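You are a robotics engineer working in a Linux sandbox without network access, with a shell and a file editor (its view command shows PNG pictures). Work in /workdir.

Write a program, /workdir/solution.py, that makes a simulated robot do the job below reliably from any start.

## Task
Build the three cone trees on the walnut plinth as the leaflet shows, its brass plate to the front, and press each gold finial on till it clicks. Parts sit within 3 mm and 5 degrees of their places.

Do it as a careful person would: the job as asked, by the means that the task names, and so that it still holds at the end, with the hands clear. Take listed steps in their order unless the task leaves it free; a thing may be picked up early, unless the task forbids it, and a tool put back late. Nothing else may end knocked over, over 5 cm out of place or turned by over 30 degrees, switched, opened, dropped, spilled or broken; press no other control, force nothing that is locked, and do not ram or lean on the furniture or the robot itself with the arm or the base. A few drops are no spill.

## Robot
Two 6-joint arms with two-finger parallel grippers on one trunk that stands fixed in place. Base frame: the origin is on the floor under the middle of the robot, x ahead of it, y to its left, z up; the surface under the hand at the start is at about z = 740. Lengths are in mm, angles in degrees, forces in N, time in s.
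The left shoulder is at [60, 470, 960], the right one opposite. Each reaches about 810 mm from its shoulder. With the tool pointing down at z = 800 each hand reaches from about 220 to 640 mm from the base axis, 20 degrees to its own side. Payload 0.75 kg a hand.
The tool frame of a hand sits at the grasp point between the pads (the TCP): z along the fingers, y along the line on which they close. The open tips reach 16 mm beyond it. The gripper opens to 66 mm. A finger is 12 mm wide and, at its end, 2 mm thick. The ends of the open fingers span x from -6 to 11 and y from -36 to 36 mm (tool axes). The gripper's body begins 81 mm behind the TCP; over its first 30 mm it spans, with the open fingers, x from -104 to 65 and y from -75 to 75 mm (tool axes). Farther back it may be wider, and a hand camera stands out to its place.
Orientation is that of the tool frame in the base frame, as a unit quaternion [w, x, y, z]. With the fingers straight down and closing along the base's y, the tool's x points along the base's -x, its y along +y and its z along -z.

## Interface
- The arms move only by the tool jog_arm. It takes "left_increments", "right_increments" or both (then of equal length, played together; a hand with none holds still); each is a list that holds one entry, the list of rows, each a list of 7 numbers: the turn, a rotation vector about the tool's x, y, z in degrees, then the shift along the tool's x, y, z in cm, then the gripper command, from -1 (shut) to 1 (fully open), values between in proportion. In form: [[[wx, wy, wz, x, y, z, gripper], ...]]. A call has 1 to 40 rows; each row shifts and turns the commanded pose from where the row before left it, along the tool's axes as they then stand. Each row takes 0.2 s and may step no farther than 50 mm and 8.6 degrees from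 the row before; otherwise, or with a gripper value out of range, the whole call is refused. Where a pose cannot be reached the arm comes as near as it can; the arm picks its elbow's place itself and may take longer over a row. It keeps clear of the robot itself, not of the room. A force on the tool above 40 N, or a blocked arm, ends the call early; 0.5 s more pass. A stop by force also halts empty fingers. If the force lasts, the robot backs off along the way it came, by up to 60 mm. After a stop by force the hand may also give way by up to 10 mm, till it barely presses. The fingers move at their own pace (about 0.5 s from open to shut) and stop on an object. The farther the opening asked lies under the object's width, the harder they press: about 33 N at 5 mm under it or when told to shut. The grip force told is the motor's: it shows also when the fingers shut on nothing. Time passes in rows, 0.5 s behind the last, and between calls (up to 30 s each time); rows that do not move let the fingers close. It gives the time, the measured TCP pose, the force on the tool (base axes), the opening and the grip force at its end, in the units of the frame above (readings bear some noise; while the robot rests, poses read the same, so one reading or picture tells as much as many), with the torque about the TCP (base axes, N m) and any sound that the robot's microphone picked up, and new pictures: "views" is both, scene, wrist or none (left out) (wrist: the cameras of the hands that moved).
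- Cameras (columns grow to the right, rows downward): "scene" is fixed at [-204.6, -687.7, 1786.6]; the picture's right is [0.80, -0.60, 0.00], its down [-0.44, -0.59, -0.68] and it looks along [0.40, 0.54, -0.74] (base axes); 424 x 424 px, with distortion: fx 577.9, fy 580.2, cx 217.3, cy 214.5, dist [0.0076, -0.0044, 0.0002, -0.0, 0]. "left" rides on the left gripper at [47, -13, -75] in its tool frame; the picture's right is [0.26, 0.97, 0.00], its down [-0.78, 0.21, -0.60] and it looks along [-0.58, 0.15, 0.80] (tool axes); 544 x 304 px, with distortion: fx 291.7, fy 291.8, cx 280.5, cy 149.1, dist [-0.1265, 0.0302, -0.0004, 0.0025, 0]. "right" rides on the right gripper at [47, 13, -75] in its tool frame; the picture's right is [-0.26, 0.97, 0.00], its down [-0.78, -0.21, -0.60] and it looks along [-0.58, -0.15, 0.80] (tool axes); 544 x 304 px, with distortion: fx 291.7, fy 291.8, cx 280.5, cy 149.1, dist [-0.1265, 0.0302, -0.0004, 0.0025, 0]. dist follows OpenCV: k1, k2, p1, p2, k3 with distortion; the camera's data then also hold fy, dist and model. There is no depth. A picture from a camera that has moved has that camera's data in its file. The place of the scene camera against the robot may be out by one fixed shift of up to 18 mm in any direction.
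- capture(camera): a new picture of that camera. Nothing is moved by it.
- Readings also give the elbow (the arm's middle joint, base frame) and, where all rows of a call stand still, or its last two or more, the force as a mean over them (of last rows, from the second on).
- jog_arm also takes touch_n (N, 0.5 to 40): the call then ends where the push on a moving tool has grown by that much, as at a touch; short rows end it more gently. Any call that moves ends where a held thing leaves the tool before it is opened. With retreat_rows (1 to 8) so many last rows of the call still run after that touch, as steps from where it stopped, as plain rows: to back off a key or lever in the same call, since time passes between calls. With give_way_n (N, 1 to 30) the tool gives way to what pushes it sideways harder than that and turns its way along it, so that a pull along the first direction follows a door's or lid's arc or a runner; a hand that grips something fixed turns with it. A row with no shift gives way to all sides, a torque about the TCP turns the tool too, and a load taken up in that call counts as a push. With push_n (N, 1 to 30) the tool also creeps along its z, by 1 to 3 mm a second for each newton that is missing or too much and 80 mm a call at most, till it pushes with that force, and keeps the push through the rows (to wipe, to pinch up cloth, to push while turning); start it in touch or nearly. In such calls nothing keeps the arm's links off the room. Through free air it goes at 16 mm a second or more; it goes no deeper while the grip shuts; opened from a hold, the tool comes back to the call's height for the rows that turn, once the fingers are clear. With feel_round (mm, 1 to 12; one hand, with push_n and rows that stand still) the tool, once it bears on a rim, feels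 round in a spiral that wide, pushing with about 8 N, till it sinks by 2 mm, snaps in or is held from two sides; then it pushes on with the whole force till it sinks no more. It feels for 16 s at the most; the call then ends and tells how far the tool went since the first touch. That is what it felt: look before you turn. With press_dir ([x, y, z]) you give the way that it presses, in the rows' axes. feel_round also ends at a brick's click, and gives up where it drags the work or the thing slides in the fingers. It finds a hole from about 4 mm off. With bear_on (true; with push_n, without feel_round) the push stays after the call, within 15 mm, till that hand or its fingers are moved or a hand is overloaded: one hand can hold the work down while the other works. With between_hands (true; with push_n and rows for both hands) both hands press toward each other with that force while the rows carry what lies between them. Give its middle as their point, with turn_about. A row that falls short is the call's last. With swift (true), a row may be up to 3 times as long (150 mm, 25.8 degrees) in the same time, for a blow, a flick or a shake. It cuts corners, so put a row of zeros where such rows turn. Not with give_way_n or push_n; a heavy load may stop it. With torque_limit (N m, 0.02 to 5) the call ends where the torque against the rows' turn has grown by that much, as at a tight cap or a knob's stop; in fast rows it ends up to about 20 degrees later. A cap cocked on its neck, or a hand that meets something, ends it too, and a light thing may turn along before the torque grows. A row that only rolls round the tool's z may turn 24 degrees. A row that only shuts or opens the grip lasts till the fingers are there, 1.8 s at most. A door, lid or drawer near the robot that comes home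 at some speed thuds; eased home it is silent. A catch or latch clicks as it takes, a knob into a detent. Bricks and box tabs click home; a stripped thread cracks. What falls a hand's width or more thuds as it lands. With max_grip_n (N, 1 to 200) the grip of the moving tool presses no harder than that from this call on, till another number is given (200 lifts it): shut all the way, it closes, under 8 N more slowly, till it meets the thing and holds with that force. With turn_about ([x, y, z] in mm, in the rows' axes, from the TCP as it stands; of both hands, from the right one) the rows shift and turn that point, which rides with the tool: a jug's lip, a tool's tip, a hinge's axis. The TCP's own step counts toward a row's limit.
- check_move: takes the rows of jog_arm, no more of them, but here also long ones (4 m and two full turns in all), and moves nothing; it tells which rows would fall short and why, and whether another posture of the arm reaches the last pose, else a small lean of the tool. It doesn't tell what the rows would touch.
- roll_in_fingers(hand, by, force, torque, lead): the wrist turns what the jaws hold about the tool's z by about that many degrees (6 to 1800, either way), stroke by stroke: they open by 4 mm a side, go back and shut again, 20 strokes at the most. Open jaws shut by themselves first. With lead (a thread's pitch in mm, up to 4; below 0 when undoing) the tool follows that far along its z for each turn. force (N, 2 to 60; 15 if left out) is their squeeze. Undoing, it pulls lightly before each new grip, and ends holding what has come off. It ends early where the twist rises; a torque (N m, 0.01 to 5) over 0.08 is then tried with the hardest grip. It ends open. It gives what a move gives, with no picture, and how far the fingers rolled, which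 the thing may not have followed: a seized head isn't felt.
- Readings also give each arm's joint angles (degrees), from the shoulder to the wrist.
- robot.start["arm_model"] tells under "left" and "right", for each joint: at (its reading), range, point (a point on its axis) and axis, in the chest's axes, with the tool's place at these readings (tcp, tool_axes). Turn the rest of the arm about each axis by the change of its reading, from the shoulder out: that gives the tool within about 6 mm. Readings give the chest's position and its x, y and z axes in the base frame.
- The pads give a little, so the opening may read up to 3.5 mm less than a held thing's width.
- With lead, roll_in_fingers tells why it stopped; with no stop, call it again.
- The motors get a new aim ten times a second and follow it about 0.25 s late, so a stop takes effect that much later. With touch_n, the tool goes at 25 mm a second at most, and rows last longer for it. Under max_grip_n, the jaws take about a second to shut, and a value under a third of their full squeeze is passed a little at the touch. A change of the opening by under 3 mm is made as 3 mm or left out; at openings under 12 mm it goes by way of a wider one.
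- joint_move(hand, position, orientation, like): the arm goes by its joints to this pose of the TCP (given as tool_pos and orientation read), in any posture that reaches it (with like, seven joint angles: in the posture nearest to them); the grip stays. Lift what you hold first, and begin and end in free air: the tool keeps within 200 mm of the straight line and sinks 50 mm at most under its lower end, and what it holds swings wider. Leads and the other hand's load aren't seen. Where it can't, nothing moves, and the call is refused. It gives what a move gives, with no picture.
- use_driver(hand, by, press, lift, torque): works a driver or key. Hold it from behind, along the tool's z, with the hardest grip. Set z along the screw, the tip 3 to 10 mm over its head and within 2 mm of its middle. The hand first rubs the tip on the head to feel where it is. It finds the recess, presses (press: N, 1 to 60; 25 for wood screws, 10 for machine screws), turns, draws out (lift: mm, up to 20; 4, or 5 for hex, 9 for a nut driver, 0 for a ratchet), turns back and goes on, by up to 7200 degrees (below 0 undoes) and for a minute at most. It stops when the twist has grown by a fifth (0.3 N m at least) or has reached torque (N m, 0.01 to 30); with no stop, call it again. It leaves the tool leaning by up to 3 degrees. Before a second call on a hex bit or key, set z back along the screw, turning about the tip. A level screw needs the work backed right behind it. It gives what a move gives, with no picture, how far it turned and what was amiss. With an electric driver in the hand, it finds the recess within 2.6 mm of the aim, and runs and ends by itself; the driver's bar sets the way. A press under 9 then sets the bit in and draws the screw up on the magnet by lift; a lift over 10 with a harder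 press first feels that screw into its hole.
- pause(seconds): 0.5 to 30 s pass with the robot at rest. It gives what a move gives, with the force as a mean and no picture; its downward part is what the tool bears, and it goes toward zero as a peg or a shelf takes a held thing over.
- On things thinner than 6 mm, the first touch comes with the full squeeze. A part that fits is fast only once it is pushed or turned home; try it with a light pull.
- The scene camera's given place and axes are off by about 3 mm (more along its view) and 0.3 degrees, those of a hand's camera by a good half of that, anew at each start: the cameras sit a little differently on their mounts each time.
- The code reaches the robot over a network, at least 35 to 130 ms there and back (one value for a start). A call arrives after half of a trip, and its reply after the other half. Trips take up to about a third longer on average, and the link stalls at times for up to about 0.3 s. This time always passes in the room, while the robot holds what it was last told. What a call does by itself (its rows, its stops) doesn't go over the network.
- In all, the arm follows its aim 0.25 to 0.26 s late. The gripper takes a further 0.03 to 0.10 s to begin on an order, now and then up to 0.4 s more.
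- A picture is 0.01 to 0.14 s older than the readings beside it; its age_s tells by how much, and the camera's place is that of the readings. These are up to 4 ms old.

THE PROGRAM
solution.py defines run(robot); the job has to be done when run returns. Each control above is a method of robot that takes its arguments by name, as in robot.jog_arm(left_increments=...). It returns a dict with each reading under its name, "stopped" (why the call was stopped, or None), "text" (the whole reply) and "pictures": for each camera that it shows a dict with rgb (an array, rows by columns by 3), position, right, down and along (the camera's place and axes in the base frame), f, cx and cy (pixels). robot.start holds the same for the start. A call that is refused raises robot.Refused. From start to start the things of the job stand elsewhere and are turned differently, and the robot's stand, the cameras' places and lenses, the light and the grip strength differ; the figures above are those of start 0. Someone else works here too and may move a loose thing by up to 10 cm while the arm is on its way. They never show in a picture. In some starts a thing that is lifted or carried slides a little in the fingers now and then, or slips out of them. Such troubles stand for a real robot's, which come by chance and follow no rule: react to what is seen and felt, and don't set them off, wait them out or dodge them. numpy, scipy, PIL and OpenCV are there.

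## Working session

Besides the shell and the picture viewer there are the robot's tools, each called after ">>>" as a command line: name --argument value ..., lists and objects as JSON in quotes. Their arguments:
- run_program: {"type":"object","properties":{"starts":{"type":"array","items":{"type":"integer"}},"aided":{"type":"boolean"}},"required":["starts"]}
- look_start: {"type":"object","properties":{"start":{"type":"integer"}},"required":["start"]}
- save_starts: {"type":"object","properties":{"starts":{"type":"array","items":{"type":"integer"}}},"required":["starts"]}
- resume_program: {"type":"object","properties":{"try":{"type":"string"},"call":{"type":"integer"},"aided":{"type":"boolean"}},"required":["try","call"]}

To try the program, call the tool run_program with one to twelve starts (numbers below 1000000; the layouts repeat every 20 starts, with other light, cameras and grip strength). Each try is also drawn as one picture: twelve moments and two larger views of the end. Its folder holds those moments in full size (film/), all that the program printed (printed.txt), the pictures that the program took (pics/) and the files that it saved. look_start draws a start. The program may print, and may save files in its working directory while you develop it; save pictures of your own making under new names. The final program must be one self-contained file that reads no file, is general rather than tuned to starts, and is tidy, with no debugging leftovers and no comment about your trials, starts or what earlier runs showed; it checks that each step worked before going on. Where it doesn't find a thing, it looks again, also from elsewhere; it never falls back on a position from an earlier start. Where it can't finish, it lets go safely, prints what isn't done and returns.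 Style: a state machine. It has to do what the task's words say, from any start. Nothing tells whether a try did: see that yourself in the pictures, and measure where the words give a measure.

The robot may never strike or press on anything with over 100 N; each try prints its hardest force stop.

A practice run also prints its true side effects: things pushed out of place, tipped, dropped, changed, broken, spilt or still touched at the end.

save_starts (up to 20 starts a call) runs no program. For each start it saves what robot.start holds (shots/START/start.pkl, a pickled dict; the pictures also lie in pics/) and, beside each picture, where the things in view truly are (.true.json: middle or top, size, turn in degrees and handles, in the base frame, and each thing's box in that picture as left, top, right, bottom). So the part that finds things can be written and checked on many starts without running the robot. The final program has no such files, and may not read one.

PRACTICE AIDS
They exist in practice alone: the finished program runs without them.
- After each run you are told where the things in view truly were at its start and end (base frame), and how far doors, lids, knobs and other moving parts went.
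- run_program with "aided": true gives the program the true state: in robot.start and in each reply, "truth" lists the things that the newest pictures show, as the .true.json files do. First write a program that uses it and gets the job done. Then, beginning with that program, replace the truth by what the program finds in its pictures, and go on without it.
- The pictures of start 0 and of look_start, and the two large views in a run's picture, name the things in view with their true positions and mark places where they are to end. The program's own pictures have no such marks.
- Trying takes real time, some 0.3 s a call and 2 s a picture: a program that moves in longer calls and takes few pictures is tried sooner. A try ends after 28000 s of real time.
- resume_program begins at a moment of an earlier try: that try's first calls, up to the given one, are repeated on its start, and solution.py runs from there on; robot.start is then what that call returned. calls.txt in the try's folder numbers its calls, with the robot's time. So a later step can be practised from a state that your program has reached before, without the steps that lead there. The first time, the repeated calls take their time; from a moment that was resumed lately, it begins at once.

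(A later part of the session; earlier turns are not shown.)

```bash
cd /workdir && cat src/50_hand.py src/65_hold.py
```

```text
# ----------------------------------------------------------------------------- moving a hand

FRICTION = np.array([0.17, 0.37, 0.42, 0.16, 0.25, 0.18])
STIFFNESS = np.radians([43.0, 265.0, 227.0, 10.0, 37.0, 10.4])
# How far the joints give under the arm's weight when the upper arm, and when the forearm, is level.
DROOP = np.array([[0, 1.08, 0, 0, 0, 0], [0, 0.80, 0.37, 0, 0, 0]])
SHOULDER_JOINT = np.arange(6) == 1
FULL_OPENING = 66.0
SLIDE = 3.0


class Hand:
    """Moves one arm. Each command leads the joints by the angles that weight and friction take up."""

    def __init__(self, robot, name):
        self.robot, self.name = robot, name
        self.kin = Kinematics(1 if name == "right" else -1)
        self.grip = 1.0
        self.lead = self.sense = self.sliding = np.zeros(6)
        self.clicked = False
        self.mounts = []
        self.view = None
        self.read(robot.start)

    def read(self, reply):
        self.reply = reply
        w, x, y, z = reply[self.name + "_orientation"]
        self.told = Rotation.from_quat([x, y, z, w]).as_matrix(), np.array(reply[self.name + "_tool_pos"], float)
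        self.q = self.kin.read_joints(*self.told)
        if np.isnan(self.q).any():
            self.q = np.delete(np.array(reply[self.name + "_joint angles"], float), 2)
        self.opening = float(reply[self.name + "_opening"])
        self.heard = "".join(line for line in reply["text"].splitlines() if line.startswith("heard"))
        self.clicked |= "snap" in self.heard or "click" in self.heard

    def pose(self):
        return self.kin.pose(self.q)

    def picture(self):
        """A new picture; each also tells once more how the camera is given to sit on the tool."""
        picture = self.robot.capture(camera=self.name)["pictures"][self.name]
        view, (rot, pos) = View(picture), self.told
        self.mounts.append((rot.T @ view.rot, (view.eye - pos) @ rot))
        return picture

    def fix_mount(self):
        rots, places = zip(*self.mounts)
        self.kin.mount = Rotation.from_matrix(rots).mean().as_matrix(), np.mean(places, 0)

    def look(self):
        self.view = HandView(self.picture(), self.kin, self.opening)
        self.q = self.view.q
        return self.view

    def friction(self, q):
        """The shoulder's friction grows with the arm's reach."""
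        reach = np.linalg.norm((self.kin.chain(q)[1] - self.kin.shoulder)[:2])
        return FRICTION + np.array([0, 0.00163 * reach, 0, 0, 0, 0])

    def rows_to(self, aims):
        """The rows that lead from the last command through some sets of joint angles."""
        track = [self.q + self.lead]
        for aim in aims:
            rot, pos = self.kin.read_pose(np.array([track[-1], aim]))
            size = max(np.linalg.norm(pos[1] - pos[0]) / 42, np.linalg.norm(turn_of(rot[0].T @ rot[1])) / 7.5)
            track += list(np.linspace(track[-1], aim, int(size) + 2)[1:])
        track = np.array(track)
        slopes = np.column_stack([track[:, 1] + UPPER_BEND, track[:, 1] + track[:, 2]])
        rot, pos = self.kin.read_pose(track - np.sin(np.radians(slopes)) @ DROOP)
        return [[*turn_of(rot[i].T @ rot[i + 1]), *((pos[i + 1] - pos[i]) @ rot[i] / 10), self.grip]
                for i in range(len(track) - 1)]

    def send(self, aims, rest=0, **options):
        """Commands the joint angles in turn, and then so many rows of rest."""
        rows = np.array(self.rows_to(aims) + [[0, 0, 0, 0, 0, 0, self.grip]] * rest, float).tolist()
        before, command = self.q, aims[-1] if len(aims) else self.q + self.lead
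        for i in range(0, len(rows), 40):
            try:
                self.read(self.robot.jog_arm(**{self.name + "_increments": [rows[i:i + 40]]}, views="none", **options))
            except self.robot.Refused as refusal:
                raise Trouble(f"a move was refused: {refusal}") from refusal
            stop = self.reply["stopped"] or "out of reach" * ("out of reach" in self.reply["text"])
            if stop:
                self.lead = self.sliding = np.zeros(6)
                raise Trouble(f"the {self.name} arm stopped early: {stop}")
        self.lead = command - self.q
        self.sliding = self.sense * (self.sense * (self.q - before) * JOINT_LEVERS > SLIDE)

    def make_up(self, share, expected=0.0):
        """Has the next commands make up for a share of the joints' lag that friction doesn't explain."""
        lag, friction = self.lead - expected, self.friction(self.q)
        explained = np.where(self.sliding != 0, self.sliding * friction, np.clip(lag, -friction, friction))
        self.lead = self.lead - share * (lag - explained)
        return share * (lag - explained)

    def aims_for(self, track):
        """The commands under which the joints follow a track of joint angles."""
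        ways = np.diff(np.vstack([self.q, track]), axis=0) * JOINT_LEVERS
        senses = np.clip(ways * len(track) / 0.3, -1, 1)
        self.sense = np.trunc(senses[-1])
        return [q + sense * self.friction(q) for q, sense in zip(track, senses)]

    def joints(self, rot, pos):
        q = self.kin.joints(rot, pos)
        if np.isnan(q).any():
            raise Trouble(f"a place is out of the {self.name} arm's reach")
        return q

    def slide(self, rot, pos, step=12.0, free=True, **options):
        """Moves the tool along the straight way to a true pose; free tells that it meets nothing."""
        rot0, pos0 = self.pose()
        swing, length = turn_of(rot @ rot0.T), np.linalg.norm(pos - pos0)
        count = int(max(length / step, np.linalg.norm(swing) / 4)) + 1
        t = np.arange(1, count + 1)[:, None] / count
        self.send(self.aims_for(self.joints(turn(t * swing) @ rot0, pos0 + t * (pos - pos0))), **options)
        if free:
            self.make_up(0.45 if length < 30 else 0.8)

    def settle(self, rot, pos, within, tries):
        """Corrects till the tool is at the pose."""
        for _ in range(tries):
            if np.linalg.norm(self.pose()[1] - pos) < within:
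                break
            self.slide(rot, pos)

    def give(self, q, contact):
        """How far the joints give for each newton with which a point of the tool pushes down."""
        rots, places = self.kin.pose(q + 0.01 * np.vstack([np.zeros(6), np.eye(6)]))
        heights = (places + rots @ contact)[:, 2] / 1000
        return (heights[0] - heights[1:]) / np.radians(0.01) / STIFFNESS

    def press(self, rot, pos, contact, hardest, slack):
        """Pushes down ever harder, till something is heard or the tool has sunk by slack under its place.

        The shoulder alone moves, so that friction holds the other joints where they are."""
        aim = goal = self.joints(rot, pos * [1, 1, 0] + self.pose()[1] * UP)
        with contextlib.suppress(Trouble):
            for forces in np.linspace(0, hardest, 25)[1:].reshape(-1, 2):
                aim = np.where(SHOULDER_JOINT, self.q + self.friction(self.q), aim)
                self.send(aim + np.outer(forces, self.give(goal, contact)))
                if self.heard or self.pose()[1][2] < pos[2] - slack:
                    break
                aim = aim - (self.q - goal) / 2
            self.relax()

    def relax(self):
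        """Stops pushing on whatever the tool touches."""
        count = int(np.linalg.norm(self.lead * JOINT_LEVERS) / 8) + 1
        self.send(np.linspace(self.q + self.lead, self.q, count + 1)[1:])

    def travel(self, corners):
        """Runs along straight lines in joint space, slowly at both ends."""
        corners = np.vstack([self.q, corners])
        fine = np.vstack([np.linspace(a, b, 60, endpoint=False) for a, b in zip(corners, corners[1:])] + [corners[-1]])
        rot, pos = self.kin.read_pose(fine)
        swing = np.linalg.norm(turn_of(np.swapaxes(rot[:-1], 1, 2) @ rot[1:]), axis=1)
        steps = np.maximum(np.linalg.norm(np.diff(pos, axis=0), axis=1), 5 * swing) + 1e-6
        done = np.cumsum(steps) - steps / 2
        speed = np.minimum(32, 10 + 0.4 * np.minimum(done, steps.sum() - done))
        clock = np.concatenate([[0], np.cumsum(steps / speed)])
        ticks = np.linspace(0, clock[-1], int(clock[-1]) + 2)[1:]
        self.send(self.aims_for(np.column_stack([np.interp(ticks, clock, angles) for angles in fine.T])), rest=1)
        self.make_up(1.0)

    def set_opening(self, width, rest=2, **options):
        self.grip = float(np.clip(2 * width / FULL_OPENING - 1, -1, 1))
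        self.send([], rest, **options)


# ----------------------------------------------------------------------------- a part in the hand

IN_HAND = (0.8, 0.7, 0.8, 0.4, 0.8, 0.4)
SLID = (4.0, 0.7, 4.0, 1.0, 6.0, 1.0)
# Offsets to try at a mouth: along the camera's line of sight, which it judges worst, and across it.
PECKS = [(0, 0), (1.4, 0), (-1.4, 0), (0, 1.3), (0, -1.3), (2.9, 0), (-2.9, 0)]


class Hold:
    """A part in a hand's fingers; its moves are those of the part's foot."""

    def __init__(self, hand, part):
        self.hand, self.kind = hand, part.kind
        self.rot, pos = hand.pose()
        pose = part.pose.within(self.rot, pos)
        axis = unit(pose.axis * [1, 0, 1])
        self.gripped = Pose(pose.at(self.kind.grip) * [1, 0, 1] - self.kind.grip * axis, axis)
        self.load = Part(self.kind, self.gripped)

    def look(self):
        """A picture, in which the part's place in the fingers is measured anew."""
        view = self.hand.look()
        shape, views, pivot = self.kind.shape, [view.from_tool()], self.kind.grip
        pose, support = fit_pose(shape, self.gripped, views, IN_HAND, pivot)
        swings = [0] if support > 0.38 else range(-45, 46, 15) if support > 0.12 else range(-90, 91, 15)
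        guesses = [self.gripped.stepped(np.array([0, 0, 0, 0, swing, 0.0]), pivot) for swing in swings]
        slid, better = best_fit(shape, guesses, views, SLID, pivot)
        if better > max(support + 0.12, 0.35):
            pose = self.gripped = slid
        self.load.pose = pose
        self.hand.view = view.past(Solid(self.load.surface()), *view.tool)
        return self.hand.view

    def firm(self):
        """Whether the fingers' opening tells that the part is between them."""
        return abs(self.hand.opening - self.kind.width) < 4.8

    def pose(self):
        return self.load.pose.moved(*self.hand.pose())

    def check(self, axis=UP):
        """Looks at the part, and aims the tool so that the part's axis is the given one."""
        view = self.look()
        now = self.rot @ self.load.pose.axis
        tilt = angle_between(now, axis)
        if not self.firm() or tilt > (3 if self.kind.role == "rod" else 12):
            raise Trouble(f"the {self.kind.name} has slid in the fingers")
        if tilt > 0.7:
            self.rot = turn(tilt * unit(np.cross(now, axis))) @ self.rot
        return view

    def tool_place(self, foot):
        return foot - self.rot @ self.load.pose.foot

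    def move(self, foot, **options):
        self.hand.slide(self.rot, self.tool_place(foot), **options)

    def rise(self, height):
        """Draws the part straight up till its foot is at that height."""
        foot = self.pose().foot
        for z in np.linspace(foot[2], height, max(int((height - foot[2]) / 10), 0) + 2)[1:]:
            self.move(foot * [1, 1, 0] + z * UP, step=5.0)

    def sink(self, start, end, step, patience):
        """Works the foot down a line to its end; False once it makes no headway so many times."""
        aim = lowest = self.pose().foot[2]
        stalls, strain = 0, np.zeros(6)
        while lowest > end[2] and stalls < patience:
            urge = 2.0 * max(stalls - 1, 0)
            aim = max(aim - step, lowest - max(step, 6) - urge, end[2] - 3.5 - urge)
            foot = end + (start - end) * np.clip((aim - end[2]) / (start[2] - end[2]), 0, 1)
            self.move(foot * [1, 1, 0] + aim * UP, step=5.0, free=False)
            height = self.pose().foot[2]
            reached, wanted = (self.hand.joints(self.rot, self.tool_place(foot * [1, 1, 0] + z * UP)) for z in (height, aim))
            made_up = self.hand.make_up(0.45, (wanted - reached) * np.clip(1 - (lowest - height) / step, 0, 1))
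            stalls = stalls + (height > aim + 3) if height > lowest - 0.8 else 0
            strain = strain + made_up if stalls else np.zeros(6)
            lowest = min(lowest, height)
        self.hand.lead = self.hand.lead + strain
        return lowest <= end[2]

    def enter(self, mouth):
        """Pecks about a mouth till the foot passes it; gives the place at which it did."""
        self.move(mouth + min(self.pose().foot[2] - mouth[2], 8) * UP)
        for along, across in PECKS:
            spot = mouth + along * np.cross(self.rot[:, 1], UP) + across * self.rot[:, 1] * [1, 1, 0]
            for above in (5, 2.5):
                self.move(spot + above * UP)
            if self.sink(spot, spot - 4 * UP, 2.5, 3):
                return spot - 4 * UP
            self.move(spot + 5 * UP, free=False)
            self.check()
        raise Trouble(f"the {self.kind.name} did not go on")

    def set_down(self, start, seat):
        """Lowers the part till it is on its seat or bears on something; gives its height over the seat."""
        near = seat + (start - seat) * min(0.9, 8 / (start[2] - seat[2]))
        if self.sink(start, near, 8, 5):
            self.sink(near, seat + UP, 2.5, 2)
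        return self.pose().foot[2] - seat[2]

    def press(self, seat):
        """Presses the part down as hard as the fingers' friction allows."""
        self.hand.press(self.rot, self.tool_place(seat), self.load.pose.at(self.kind.grip), 18, 1.8)

    def centre(self, foot):
        """Corrects till the foot hangs just at a place."""
        for _ in range(12):
            if np.linalg.norm((self.pose().foot - foot) * [1, 1, 0.3]) < 0.7:
                break
            self.move(foot)
```

```bash
cd /workdir && cat src/60_plan.py && cat dev/expX.py dev/expX_bare.py dev/expX_again.py && cat dev/wrap.py && sed -n 1,135p src/37_parts.py
```

```text
# ----------------------------------------------------------------------------- choosing postures

AZIMUTHS = np.arange(-180, 180, 6.0)
LEANS = (35, 25, 45, 55, 70, 90, 18, 10)
STAND_OFF = 65.0
DESCENT = 6.0
HOVER = 17.0
LIFT = 45.0
PAD_MIDDLE = 3.0
SEATING_GAP, LAST_GAP = 5.5, 0.5
LEAN_PLAY = 2.5
# To push harder than friction allows, the nearly shut fingertips straddle a finial's spike and bear on its ball.
TIP_GAP = 12.0
SPIKE_ROOT = 16.5
UNDER_TIPS = np.array([3.5, 0.0, 22.0])
OVER_SPIKE = 22.0


def way_cost(q, gap, least=2.5):
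    """Prefers room, and postures away from full stretch and from the joints' limits."""
    q = np.nan_to_num(q)
    excess = [(60 - q[..., 2]) / 22, (32 - q[..., 4]) / 9, (q[..., 4] - 105) / 9, np.abs(q[..., 3]) / 45,
              (np.abs(q[..., 5]) - 60) / 50]
    strain = sum(np.maximum(term, 0) ** 2 for term in excess).max(1)
    return np.where(gap >= least, strain + (np.maximum(12 - gap, 0) / 4) ** 2, np.inf)


def grip_pose(scene, part, rot):
    """Where the tool stands when it grips a part with that rotation, and by how much the floor holds it up."""
    kind = part.kind
    place = part.pose.at(kind.grip) - rot @ [PAD_MIDDLE, 0, kind.depth]
    halves = np.outer([-1, 1], [kind.width / 2, kind.opening / 2 + 2]).ravel()
    tips = box((-1, 8), halves, (16.5,)) @ np.swapaxes(rot, -1, -2) + place[..., None, :]
    raised = np.maximum((scene.floor_at(tips) - 1.5 - tips[..., 2]).max(-1), 0)
    return place + raised[..., None] * UP, raised


def press_pose(finial, rot):
    return finial.pose.at(SPIKE_ROOT) - rot @ UNDER_TIPS


def planned_load(kind, lean):
    """A part as it would sit in the fingers, in the tool's axes."""
    axis = UP @ attitude(0, lean)
    return Part(kind, Pose([PAD_MIDDLE, 0, kind.depth] - kind.grip * axis, axis))


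def best_pick(kin, things, scene, part, lean):
    """The cost of the best way to pick a part up, with the tool's rotation and the fingers' opening."""
    kind = part.kind
    rots = frame_of(part.pose.axis) @ attitude(AZIMUTHS, lean)
    places, raised = grip_pose(scene, part, rots)
    ups, backs = np.array([0, 1, 0.6, 0])[:, None] * DESCENT, np.array([0, 0, 0.4, 1])[:, None] * STAND_OFF
    ways = places[:, None] + ups * UP - backs * rots[:, None, :, 2]
    others = [thing for thing in things if thing is not part]
    if not part.stands() and part.bounds()[0][2] > PLINTH_TOP - 8:
        others = [thing for thing in others if thing is not scene.plinth]
    floor = TABLE_TOP - 3
    lifts = places[:, None] + np.array([[0, 0, 20], [0, 0, LIFT]])
    lifting = Space(kin, others, kind.width).along(rots[:, None], lifts, floor)[1]
    picks = []
    for opening, penalty in ((kind.opening, 0.0), (kind.width + 11, 2.5)):
        q, gap = Space(kin, others, opening).along(rots[:, None], ways, floor)
        own = Space(kin, [part], opening).along(rots[:, None], ways, floor)[1]
        gap = np.where((own > 1.5) & (raised < 6.5), np.minimum(gap, lifting), -1)
        cost = way_cost(q, gap) + (raised / 2.5) ** 2 + penalty
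        picks.append((cost.min(), rots[cost.argmin()], opening))
    return min(picks, key=lambda pick: pick[0])


def best_seating(kin, things, load, seat, entry, least=SEATING_GAP):
    """The cost of the best way to lower a load from entry into a pose, and the tool's rotation."""
    forward = unit(np.cross([0, 1, 0], load.pose.axis))
    upright = np.array([forward, np.cross(load.pose.axis, forward), load.pose.axis])
    rots = frame_of(seat.axis) @ about(2, AZIMUTHS) @ upright
    places = np.linspace(entry + HOVER * UP, seat.foot + 2 * UP, 5) - (rots @ load.pose.foot)[:, None]
    retreat = places[:, -1:] - np.array([[0.3], [0.65], [1]]) * STAND_OFF * rots[:, None, :, 2]
    ways = np.concatenate([places, retreat], 1)
    cost = way_cost(*Space(kin, things, load.kind.opening).along(rots[:, None], ways, BOARD_TOP - 1), least)
    return cost.min(), rots[cost.argmin()]


def best_press(kin, things, finial):
    """The cost of the best way to press a finial home, and the tool's rotation."""
    azimuths, leans = (grid.ravel() for grid in np.meshgrid(AZIMUTHS, np.arange(0, 25, 3)))
    rots = attitude(azimuths, leans)
    ways = press_pose(finial, rots)[:, None] + np.outer([0, OVER_SPIKE], UP)
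    others = [thing for thing in things if thing is not finial]
    q, gap = Space(kin, others, finial.kind.opening).along(rots[:, None], ways)
    cost = way_cost(q, gap) + (leans / 9) ** 2 + np.nan_to_num(q[:, 0, 5] / 60) ** 2
    return cost.min(), rots[cost.argmin()]


def vantages(space, eye, marks, near, ignoring, rng):
    """Up to two postures, close to a given one, from which the camera sees the marks from different sides.

    eye is the camera's view in the tool's axes."""
    swing, lean, reach, u, v = rng.uniform((-65, 0, 100, 0.12, 0.15), (65, 42, 210, 0.88, 0.85), (1200, 5)).T
    across = space.kin.pose(near)[0][:, 1]
    rots = attitude(np.degrees(np.arctan2(-across[0], across[1])) + swing, lean)
    spots = eye.eye + reach[:, None] * eye.rays(np.column_stack([u, v]) * eye.size)
    places = marks[0] - (rots @ spots[..., None])[..., 0]
    seen = eye.sees((marks - places[:, None]) @ rots, 8).mean(1)
    keep = np.flatnonzero(seen > 0.5)
    q, gap = space.along(rots[keep, None], places[keep, None])
    keep, q, gap = keep[gap > 14], q[gap > 14], gap[gap > 14]
    if not len(keep):
        return []
    eyes = places[keep] + rots[keep] @ eye.eye
    lines = marks + np.linspace(0.05, 0.8, 16)[:, None, None, None] * (eyes[:, None] - marks)
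    hidden = (gaps(lines, [thing for thing in space.things if thing not in ignoring]) < 1).any(0).mean(1)
    effort = np.linalg.norm((q[:, 0] - near) * JOINT_LEVERS, axis=1)
    cost = 12 * (1 - seen[keep] + hidden) + 0.5 * way_cost(q, gap - 10) + reach[keep] / 100 + effort / 300
    bearings = unit(eyes - marks[0])
    first = cost.argmin()
    apart = np.degrees(np.arccos(np.clip(bearings @ bearings[first], -1, 1)))
    second = (cost + (np.maximum(40 - apart, 0) / 16) ** 2).argmin()
    return [q[i, 0] for i in dict.fromkeys((second, first))]
# every finial goes through the fingertip press
def _nopress(h, seat):
    h.sink(h.pose().foot * [1, 1, 0] + (seat[2] + 5) * UP, seat + 2 * UP, 2.5, 2)
Hold.press = _nopress
STEPS = [LEAFLET[0], LEAFLET[5]]
def _wanted(s):
    step = s.step(); return {t: STEPS[step][t] for t, p in enumerate(s.trees) if len(p) == step < 2}
def _way(s, tree):
    hole, parts = s.holes[tree], s.trees[tree]
    return Pose(hole + STEPS[min(len(parts), 1)][tree].seat * UP), parts[0].top() if parts else hole
Scene.wanted, Scene.way_onto = _wanted, _way
Scene.see_trees = lambda s, plan: None
_choose = Job.choose
def choose(j):
    for tree, parts in enumerate(j.scene.trees):
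        if len(parts) == 2 and tree not in j.scene.clicked and j.presses[tree] < 3:
            j.presses[tree] += 1; j.move = j.plan_press(tree); return j.press
    return _choose(j) if j.scene.wanted() else j.finish
Job.choose = choose
Job.report = lambda j: print(j.presses, j.scene.clicked)
# after the click, go on to the full force to see what the fingertips can bear
_press2 = Hand.press
def press2(h, rot, pos, contact, hardest, slack):
    _press2(h, rot, pos, contact, hardest, slack)
    if hardest > 20 and h.clicked: log('   AGAIN'); _press2(h, rot, pos - UP, contact, 24, slack)
Hand.press = press2


# ===== development wrapper (not part of the final program)
import pickle, time, traceback, sys
np.set_printoptions(precision=1, suppress=True, linewidth=170)
LOGF = None
def log(*a): print(*a, file=LOGF, flush=True)
class Recorder:
    def __init__(s, robot):
        s.robot, s.start, s.Refused, s.n, s.t = robot, robot.start, robot.Refused, 0, 0
        s.f = open('tape0000.pkl', 'wb'); pickle.dump(dict(robot.start), s.f); s.truth = []
    def __getattr__(s, name):
        def call(**k):
            r = getattr(s.robot, name)(**k); s.n += 1; s.t = r.get('t', s.t)
            if s.f.tell() > 33e6: s.f = open('tape%04d.pkl' % s.n, 'wb')
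            pickle.dump((name, k, dict(r)), s.f); s.f.flush()
            if name == 'capture': s.truth = r.get('truth') or []
            odd = [l for l in r['text'].split('\n') if l.startswith('heard') or 'reach' in l]
            if r.get('stopped') or odd: log('      !!', s.n, r.get('stopped'), odd)
            return r
        return call
DEV = {}
def wrap(owner, name, after=None, before=None):
    fn = getattr(owner, name) if not isinstance(owner, dict) else owner[name]
    def w(*a, **k):
        if before: before(*a, **k)
        r = fn(*a, **k)
        if after: after(r, *a, **k)
        return r
    w.__name__ = name
    if isinstance(owner, dict): owner[name] = w
    else: setattr(owner, name, w)
def tilt(p): return angle_between(p.axis, UP)
def near_truth(name, P):
    T = [t for t in DEV['rec'].truth if name.split()[-1] in t['name']]
    if not T: return ''
    t = min(T, key=lambda t: np.linalg.norm(np.array(t['centre']) - P)); return f"T{t['centre']} {t['tilt']}"
def instrument():
    rec = lambda: DEV['rec']
    for n in [n for n in ('calibrate survey choose approach grasp carry sight mate leave release recover set_aside abandon finish press inspect straighten').split() if hasattr(Job, n)]:
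        wrap(Job, n, before=lambda j, n=n: log(f'[{rec().n} t{rec().t:.0f} c{time.process_time():.0f}] {n}'))
    def chosen(r, j):
        m = j.move
        if m: log('   ==', m.hand.name, ('press ' if r.__name__ == 'press' else '') + m.part.kind.name, m.part.pose.foot, 'tilt %.0f' % tilt(m.part.pose), '->', m.tree, m.rest and (m.rest.foot, m.rest.axis), 'lean %.0f' % angle_between(-m.rot[:, 2], m.part.pose.axis), 'q', m.hand.kin.joints(m.rot, grip_pose(j.scene, m.part, m.rot)[0]))
    wrap(Job, 'choose', after=chosen, before=lambda j: open('state_%d.pkl' % rec().n, 'wb').write(freeze(j)))
    def stock(r, s, plan, held=None): log('   stock', len(s.loose), [(p.kind.name.split()[0][:5], *p.pose.foot.round().astype(int).tolist(), round(tilt(p.pose))) for p in s.loose], 'holes', s.holes.ravel())
    wrap(Scene, 'take_stock', after=stock)
    wrap(Job, 'review', before=lambda j: j.tours and log('   REVIEW', *[(p.middle() - h)[:2] for h, t in zip(j.scene.holes, j.scene.trees) for p in (t[3], t[5])]))
    wrap(Job, 'plan_nudge', after=lambda m, j, tree, part: log('   NUDGE', m.hand.name, part.kind.name, tree, 'lean %.0f' % angle_between(-m.rot[:, 2], UP)))
    FITS = open('fits.pkl', 'wb')
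    wrap(HandView, '__init__', after=lambda r, v, *a: setattr(v, 'n', rec().n))
    def record(who, r, shape, guess, views, spread, pivot):
        name = next((k.name for st in LEAFLET for k in st if k.shape is shape), None) or next(k for k, v in globals().items() if v is shape)
        vs = [(v.n, v.rot, v.eye, [(a, b, [x.corners.astype('f4') for x in c]) for a, b, c in v.screens], v.tool) for v in views]
        pickle.dump(dict(who=who, name=name, n=rec().n, guess=(guess.foot, guess.axis), spread=spread, pivot=pivot, views=vs, pose=(r[0].foot, r[0].axis), support=r[1], truth=rec().truth), FITS); FITS.flush()
    def fitted(r, shape, guess, views, spread, pivot=0.0):
        who = sys._getframe(2).f_code.co_name
        if who == 'look' and spread is IN_HAND: record(who, r, shape, guess, views, spread, pivot)
        if who in ('resting_pose', 'find_rods', '<listcomp>', '<genexpr>', 'look', 'fit_finial', 'find_fallen'): return
        record(who, r, shape, guess, views, spread, pivot)
        log('   fit', who, 'd', r[0].at(pivot) - guess.at(pivot), 'foot', r[0].foot, 'tilt %.1f sup %.2f' % (tilt(r[0]), r[1]), near_truth(DEV['job'].move.part.kind.name, r[0].foot) if DEV['job'].move else '')
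    wrap(globals(), 'fit_pose', after=fitted)
    def looked(r, h):
        p = h.load.pose; log('   held', rec().n, p.at(h.kind.grip), 'lean %.1f side %.1f' % (np.degrees(np.arctan2(-p.axis[0], -p.axis[2])), np.degrees(p.axis[1])), 'open', h.hand.opening, 'mid', h.pose().at(h.kind.shape.height / 2), near_truth(h.kind.name, h.pose().foot))
    wrap(Hold, 'look', after=looked)
    def held(r, h, hand, part): log('   grip', h.gripped.at(h.kind.grip), 'lean %.1f' % np.degrees(np.arctan2(-h.gripped.axis[0], -h.gripped.axis[2])), 'open', hand.opening, 'y off %.1f' % part.pose.within(*hand.pose()).at(h.kind.grip)[1])
    wrap(Hold, '__init__', after=held)
    def moved(r, h, foot, **k): DEV.setdefault('mv', []).append((foot[2], h.pose().foot - foot))
    wrap(Hold, 'move', after=moved)
    def flush(tag):
        def f(r, h, *a, **k): log('     ', tag, rec().n, r if r is not None else '', ' '.join('%.0f:(%.1f %.1f %.1f)' % (z, *e) for z, e in DEV.pop('mv', [])))
        return f
    wrap(Hold, 'sink', after=flush('sink')); wrap(Hold, 'centre', after=flush('centre'))
    wrap(globals(), 'collar_on', after=lambda r, cone, views: log('   collar %.1f %.2f' % ((r[0].foot - cone.top())[2], r[1])))
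    wrap(Hand, 'press', before=lambda hand, rot, pos, contact, hardest, slack: DEV.update(press=[hand, rot, pos, contact, hardest, 0]), after=lambda *a: DEV.pop('press'))
    def pushed(r, hand, aims, *a, **k):
        if 'press' not in DEV or sys._getframe(2).f_code.co_name != 'press': return
        _, rot, pos, contact, hardest, i = DEV['press']; DEV['press'][-1] += 1
        log('      push %.1f' % (hardest * (i + 1) / 12), 'z %.1f' % (hand.pose()[1] + hand.pose()[0] @ contact)[2], hand.pose()[1] + hand.pose()[0] @ contact - pos - rot @ contact, np.array(hand.reply[hand.name + '_force']), hand.opening, hand.reply[hand.name + '_grasp_force'])
    wrap(Hand, 'send', after=pushed)
    def travelled(r, hand, corners, *a, **k):
        if DEV['job'].scene: log('      go', hand.name, len(corners), hand.q, 'miss', hand.pose()[1] - hand.kin.pose(corners[-1])[1])
    wrap(Hand, 'travel', after=travelled)
    wrap(Scene, 'sits', after=lambda r, s, tree, part, views: log('   book', tree, part.kind.name, r, len(views)))
    wrap(Trouble, '__init__', before=lambda s, *a: log('   TROUBLE', rec().n, *a))
    wrap(Job, '__init__', before=lambda j, r: DEV.update(job=j))
import io, base64, zlib
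def freeze(job):
    class P(pickle.Pickler):
        def persistent_id(s, o):
            if o is DEV['rec']: return ('robot',)
            if isinstance(o, Kind): return ('kind',) + next((i, k) for i, st in enumerate(LEAFLET) for k, x in enumerate(st) if x is o)
            if isinstance(o, type) and o.__name__ in ('Job Hand Kinematics Scene Block Part Pose Move').split(): return ('cls', o.__name__)
            if isinstance(o, dict) and 'text' in o or isinstance(o, View): return ('none',)
    f = io.BytesIO(); d = {k: v for k, v in job.__dict__.items() if k not in ('move', 'hold')}; P(f).dump(d); return f.getvalue()
def thaw(data):
    class U(pickle.Unpickler):
        def persistent_load(s, p):
            return {'robot': lambda: DEV['rec'], 'kind': lambda: LEAFLET[p[1]][p[2]], 'cls': lambda: globals()[p[1]], 'none': lambda: None}[p[0]]()
    return U(io.BytesIO(data)).load()
RESUME = None
def real_run(robot):
    job = Job(robot)
    if RESUME:
        job.__dict__.update(thaw(zlib.decompress(base64.b64decode(RESUME[1])))); robot.n = RESUME[0]
        for h in job.hands: h.read(robot.start) if h.name + '_opening' in robot.start else None; h.look()
        job.calibrate = job.choose
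    job.run()
def run(robot):
    global LOGF
    LOGF = open('log.txt', 'w'); DEV['rec'] = Recorder(robot); instrument()
    try: real_run(DEV['rec'])
    except Exception:
        log(traceback.format_exc()); print(traceback.format_exc()[-200:])
    s = DEV['job'].scene
    print('built', [len(t) for t in s.trees] if s else None, 'calls', DEV['rec'].n, 'cpu %.0f' % time.process_time(), 'MB', __import__('resource').getrusage(0).ru_maxrss // 1024)


# ----------------------------------------------------------------------------- the parts

TENON_LENGTH = 11.2


def rod_shape(length):
    shoulder = length - TENON_LENGTH
    return Shape([(0, 0), (3.7, 0), (4.95, 1.3), (4.95, shoulder - 0.9), (4.05, shoulder), (2.95, shoulder),
                  (2.95, length - 1.2), (1.7, length), (0, length)], smooth=(1, 2, 4, 6))


def disc_shape(radius):
    return Shape([(5.5, 0), (radius, 0), (radius, 3.2), (radius - 6.5, 3.2), (radius - 6.5, 8), (11, 8), (11, 20),
                  (5.5, 20)])


def cone_shape(radius, height):
    return Shape([(radius - 2, 0), (radius, 0), (8.4, height + 0.9), (6.5, height + 0.9)])


SPOOL = Shape([(5.5, 0.8), (16.8, 0), (16.8, 3.1), (15, 4.8), (15, 29.8), (16.8, 31.5), (16.8, 34.6), (5.5, 33.7)])
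COLLAR = Shape([(21.2, 3.2), (22, 3.2), (25.3, 7), (22, 17), (18, 19)], ragged=(2, 3))
FINIAL = Shape([(3.2, 0), (7.6, 0), (9.9, 3), (11.25, 6.5), (11.5, 10.5), (11.3, 14.5), (9.6, 18.3), (5, 23.1), (0, 30.6)],
               smooth=range(1, 8))
HOLE = Shape([(0, 0), (5.4, 0), (0, 0.01)])
TENON = Shape([(0, 0), (2.95, 0), (2.95, 10), (1.7, TENON_LENGTH), (0, TENON_LENGTH)], smooth=(2,))
ROD_TOP = rod_shape(60)
PLINTH_FACE = Oblong(89.3, 319.2)
BALL = 11.0
BALL_SHAPE = Shape([(11.3 * np.sin(a), BALL - BALL * np.cos(a)) for a in np.linspace(0, np.pi, 9)], smooth=range(9))


@dataclasses.dataclass(eq=False)
class Kind:
    """What a part looks like, how it is held and how high above the plinth its foot belongs."""

    name: str
    role: str
    shape: Shape
    rings: tuple
    seat: float
    grip: float
    depth: float
    width: float
    opening: float
    force: float
    taper: float = 0.0

    def lying(self, spot, azimuth):
        """The pose of such a part on its side, with its middle over a spot on the floor."""
        axis = unit(heading(azimuth) - self.taper * UP)
        foot = spot - self.shape.height / 2 * axis * [1, 1, 0]
        return Pose(foot + self.shape.radius / np.hypot(1, self.taper) * UP, axis)


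def rod(name, length):
    return Kind(name, "rod", rod_shape(length), (), -22.0, max(44, length - 132), 7, 9.9, 32, 200)


def disc(name, radius):
    return Kind(name, "disc", disc_shape(radius), ((radius, 3), (11, 20), (5.3, 20)), 34.0, 19.5, 9, 22, 42, 200)


def cone(name, radius, height):
    rings = ((radius, 3), (8.5, height), (6.5, height))
    return Kind(name, "cone", cone_shape(radius, height), rings, 37.2, height - 22, 8, 31.5, 52, 19, 0.235)


def collar(cone_height):
    return Kind("collar", "collar", COLLAR, ((19, 20), (25, 3)), cone_height - 21.3, 12, 9, 50.5, 66, 25)


def finial(cone_height):
    return Kind("finial", "finial", FINIAL, ((11.8, 11),), cone_height + 39.0, 12, 10, 22.5, 44, 200)


SPOOL_KIND = Kind("spool", "spool", SPOOL, ((17, 34), (5.3, 34)), 0.0, 32, 8, 34, 54, 200)
# The leaflet: its steps in order, each with the trees from the robot's right to its left.
LEAFLET = [
    [rod("short rod", 151.5), rod("long rod", 191.5), rod("medium rod", 171.5)],
    [SPOOL_KIND] * 3,
    [disc("small disc", 29), disc("large disc", 39), disc("medium disc", 34)],
    [cone("brocade cone", 27.5, 80), cone("paisley cone", 37.5, 120), cone("striped cone", 32.5, 100)],
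    [collar(80), collar(120), collar(100)],
    [finial(80), finial(120), finial(100)],
]
CONE_STEP, FINIAL_STEP = 3, 5


class Part:
    def __init__(self, kind, pose):
        self.kind, self.pose = kind, pose

    def stands(self):
        return self.pose.axis[2] > 0.7

    def middle(self):
        return self.pose.at(self.kind.shape.height / 2)

    def top(self):
        return self.pose.at(self.kind.shape.height)

    def surface(self):
        return self.kind.shape.surface() @ frame_of(self.pose.axis).T + self.pose.foot

    def bounds(self):
        ends = np.array([self.pose.foot, self.top()])
        girth = self.kind.shape.radius * np.sqrt(np.maximum(1 - self.pose.axis ** 2, 0))
        return ends.min(0) - girth, ends.max(0) + girth

    def distance(self, points):
        offsets = points - self.pose.foot
        height = offsets @ self.pose.axis
        radius = np.sqrt(np.maximum((offsets ** 2).sum(-1) - height ** 2, 0))
        return self.kind.shape.distance(radius, height)


class Block:
    """A box that the hands keep away from."""

    def __init__(self, middle, size, rot=np.eye(3)):
        self.middle, self.half, self.rot = np.array(middle, float), np.array(size) / 2, rot

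    def bounds(self):
        reach = np.abs(self.rot) @ self.half
        return self.middle - reach, self.middle + reach

    def beyond(self, points):
        """How far points lie outside each pair of faces."""
        return np.abs((points - self.middle) @ self.rot) - self.half

    def distance(self, points):
        return np.linalg.norm(np.maximum(self.beyond(points), 0), axis=-1)
```

```bash
cd /workdir && cat src/25_gripper.py && diff tmp/src_048/70_job.py src/70_job.py; diff tmp/src_048/50_hand.py src/50_hand.py; diff tmp/src_048/65_hold.py src/65_hold.py; diff tmp/src_048/60_plan.py src/60_plan.py
```

```text
@functools.lru_cache(maxsize=None)
def gripper_solids(opening, side):
    """The gripper as convex bodies in the tool's axes: the fingers first, then the body."""
    half = opening / 2
    bodies = []
    for s in (1, -1):
        sections = [((-1, 8), 0, 2, 16.5), ((-8, 12), 0, 9, 0), ((-24, 25), 3.5, 29, -35), ((-29, 29), 5, 29, -50)]
        bodies.append(np.vstack([box(xs, (s * (half + a), s * (half + b)), (z,)) for xs, a, b, z in sections]))
    bodies += [box((-22, 21), (s * (half - 4), s * (half + 29)), (-73, -52)) for s in (1, -1)]
    bodies.append(box((-25, 23), (-75, 75), (-100, -73)))
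    bodies.append(box((-40, 12), (-16, 16), (-135, -85)))
    bodies.append([[x, y, z] for x, z in ((-104, -96), (-64, -113), (-74, -135), (-112, -118), (-40, -135))
                   for y in (-22, 22)])
    bodies.append(box((23, 64), (13 * side - 11, 13 * side + 11), (-93, -71)))
    bodies.append(np.vstack([40 * heading(np.arange(0, 360, 45.0)) + z * UP for z in (-135, -230)]))
    return [Solid(corners) for corners in bodies]


@functools.lru_cache(maxsize=None)
def gripper_points(opening, side):
    """Points spread over the gripper's outside: those of the fingers, and those of the body."""
    solids, groups = gripper_solids(opening, side), []
    for solid in solids:
        triangles = solid.corners[ConvexHull(solid.corners).simplices]
        shares = np.array([[a, b, 24 - a - b] for a in range(25) for b in range(25 - a)]) / 24
        points = (shares @ triangles).reshape(-1, 3)
        points = points[np.unique(np.floor(points / 10), axis=0, return_index=True)[1]]
        points = points[np.min([other.distance(points) for other in solids], 0) > -1]
        groups.append(np.vstack([solid.corners, points]))
    return np.vstack(groups[:2]), np.vstack(groups[2:])
182,185c182,186
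<         cost, rot = best_seating(hand.kin, self.obstacles(hand), load, seat, entry, least=0.5)
<         if cost == np.inf:
<             raise Trouble(f"no room to put the {load.kind.name} in its place")
<         return rot, hand.joints(rot, entry + HOVER * UP - rot @ load.pose.foot)
---
>         for least in (SEATING_GAP, LAST_GAP):
>             cost, rot = best_seating(hand.kin, self.obstacles(hand), load, seat, entry, least)
>             if cost < np.inf:
>                 return rot, hand.joints(rot, entry + HOVER * UP - rot @ load.pose.foot)
>         raise Trouble(f"no room to put the {load.kind.name} in its place")
213,214c214,217
<             cost = best_seating(hand.kin, things, planned_load(kinds[tree], lean), *scene.way_onto(tree))[0]
<             return cost + abs(lean - LEANS[0]) / 12
---
>             load, tilted = (planned_load(kinds[tree], lean - less) for less in (0, LEAN_PLAY))
>             cost = best_seating(hand.kin, things, load, *scene.way_onto(tree))[0]
>             tight = cost < np.inf and best_seating(hand.kin, things, tilted, *scene.way_onto(tree), LAST_GAP)[0] == np.inf
>             return cost + abs(lean - LEANS[0]) / 12 + 3 * tight
252c255
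<         return Move(self.hands[way], finial, ways[way][1], FULL_OPENING, tree=tree)
---
>         return Move(self.hands[way], finial, ways[way][1], finial.kind.opening, tree=tree)
435c438
<         """Presses a finial that has not yet clicked home with the palm."""
---
>         """Presses a finial that has not yet clicked home with the fingertips."""
438c441
<         move.near = hand.joints(rot, press_pose(finial, rot) - PRESS_STAND_OFF * rot[:, 2])
---
>         move.near = hand.joints(rot, press_pose(finial, rot) + OVER_SPIKE * UP)
446,447c449,450
<             upright = place + (scene.holes[move.tree] - finial.middle()) * [1, 1, 0]
<             for above in (18, 13, 8):
---
>             hand.set_opening(TIP_GAP, rest=3, max_grip_n=finial.kind.force)
>             for above in (14, 9, 6, 4):
449,452c452,455
<             hand.slide(rot, (place + upright) / 2 + 3 * UP)
<             hand.bear_down(rot, upright, PALM)
<             hand.slide(rot, upright + 14 * UP, step=4.0)
<             hand.slide(rot, place - PRESS_STAND_OFF * rot[:, 2], rest=1)
---
>             hand.settle(rot, place + 4 * UP, 1.5, 3)
>             hand.press(rot, place, UNDER_TIPS, 36, 7)
>             hand.set_opening(move.opening, rest=3)
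>             hand.slide(rot, place + OVER_SPIKE * UP, rest=1)
8a9
> SHOULDER_JOINT = np.arange(6) == 1
11d11
< PUSHES = (15, 20, 25, 29)
128,130c128,129
<     def pushing(self, rot, pos, contact, force):
<         """The command under which a point of the tool pushes down with that force, in that pose."""
<         q = self.joints(rot, pos)
---
>     def give(self, q, contact):
>         """How far the joints give for each newton with which a point of the tool pushes down."""
133,134c132
<         torques = force * (heights[0] - heights[1:]) / np.radians(0.01)
<         return q + np.sign(self.joints(rot, pos - UP) - q) * self.friction(q) + torques / STIFFNESS
---
>         return (heights[0] - heights[1:]) / np.radians(0.01) / STIFFNESS
136,149c134,146
<     def push(self, rot, pos, contact, forces):
<         """Goes through some forces, a row for each, at the height at which the tool is."""
<         self.send([self.pushing(rot, pos * [1, 1, 0] + self.pose()[1] * UP, contact, force) for force in forces])
< 
<     def bear_down(self, rot, pos, contact):
<         """Gives short pushes at a place, each harder than the last, till something is heard or the tool slides off."""
<         self.push(rot, pos, contact, [1, 2])
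<         for force in PUSHES:
<             now, place = self.pose()
<             stray = place + now @ contact - pos - rot @ contact
<             if self.clicked or self.heard or stray[2] < -10 or np.linalg.norm(stray[:2]) > 8:
<                 break
<             self.push(rot, pos, contact, force * np.append(np.linspace(0.15, 1, 7), [1, 0.4, 0]))
<         self.relax()
---
>     def press(self, rot, pos, contact, hardest, slack):
>         """Pushes down ever harder, till something is heard or the tool has sunk by slack under its place.
> 
>         The shoulder alone moves, so that friction holds the other joints where they are."""
>         aim = goal = self.joints(rot, pos * [1, 1, 0] + self.pose()[1] * UP)
>         with contextlib.suppress(Trouble):
>             for forces in np.linspace(0, hardest, 25)[1:].reshape(-1, 2):
>                 aim = np.where(SHOULDER_JOINT, self.q + self.friction(self.q), aim)
>                 self.send(aim + np.outer(forces, self.give(goal, contact)))
>                 if self.heard or self.pose()[1][2] < pos[2] - slack:
>                     break
>                 aim = aim - (self.q - goal) / 2
>             self.relax()
105,114c105,106
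<         """Pushes the part down ever harder, till something is heard or it slides in the fingers."""
<         hand, aim = self.hand, self.tool_place(seat)
<         with contextlib.suppress(Trouble):
<             for force in np.arange(1.5, 19, 1.5):
<                 hand.push(self.rot, aim, self.load.pose.at(self.kind.grip), [force - 0.75, force])
<                 stray = self.pose().foot - seat
<                 if hand.heard or stray[2] < -1.8:
<                     break
<                 aim = aim - stray / 2
<         hand.relax()
---
>         """Presses the part down as hard as the fingers' friction allows."""
>         self.hand.press(self.rot, self.tool_place(seat), self.load.pose.at(self.kind.grip), 18, 1.8)
12,15c12,18
< # A finial is pressed with the palm, whose slot takes its spike, while the fingers stand open round the tree.
< PALM = np.array([-1.2, 0.0, -68.7])
< SPIKE = 17.0
< PRESS_STAND_OFF = 88.0
---
> SEATING_GAP, LAST_GAP = 5.5, 0.5
> LEAN_PLAY = 2.5
> # To push harder than friction allows, the nearly shut fingertips straddle a finial's spike and bear on its ball.
> TIP_GAP = 12.0
> SPIKE_ROOT = 16.5
> UNDER_TIPS = np.array([3.5, 0.0, 22.0])
> OVER_SPIKE = 22.0
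38c41
<     return finial.pose.at(SPIKE) - rot @ PALM
---
>     return finial.pose.at(SPIKE_ROOT) - rot @ UNDER_TIPS
70c73
< def best_seating(kin, things, load, seat, entry, least=5.5):
---
> def best_seating(kin, things, load, seat, entry, least=SEATING_GAP):
76c79
<     retreat = places[:, -1:] - np.array([[0.4], [1]]) * STAND_OFF * rots[:, None, :, 2]
---
>     retreat = places[:, -1:] - np.array([[0.3], [0.65], [1]]) * STAND_OFF * rots[:, None, :, 2]
84c87
<     azimuths, leans = (grid.ravel() for grid in np.meshgrid(AZIMUTHS, (0, 5, 10, 15, 20, 25, 32)))
---
>     azimuths, leans = (grid.ravel() for grid in np.meshgrid(AZIMUTHS, np.arange(0, 25, 3)))
86c89
<     ways = press_pose(finial, rots)[:, None] - np.array([[0], [0.4], [1]]) * PRESS_STAND_OFF * rots[:, None, :, 2]
---
>     ways = press_pose(finial, rots)[:, None] + np.outer([0, OVER_SPIKE], UP)
88,91c91,92
<     q, gap = Space(kin, others, FULL_OPENING).along(rots[:, None], ways)
<     # The arm is softest sideways, and the slot steadies the rod better if it doesn't run that way.
<     sideways = np.maximum(55 - np.abs(np.nan_to_num(q[:, 0, 5])), 0)
<     cost = way_cost(q, gap) + (leans / 14) ** 2 + (sideways / 35) ** 2
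---
>     q, gap = Space(kin, others, finial.kind.opening).along(rots[:, None], ways)
>     cost = way_cost(q, gap) + (leans / 9) ** 2 + np.nan_to_num(q[:, 0, 5] / 60) ** 2
```

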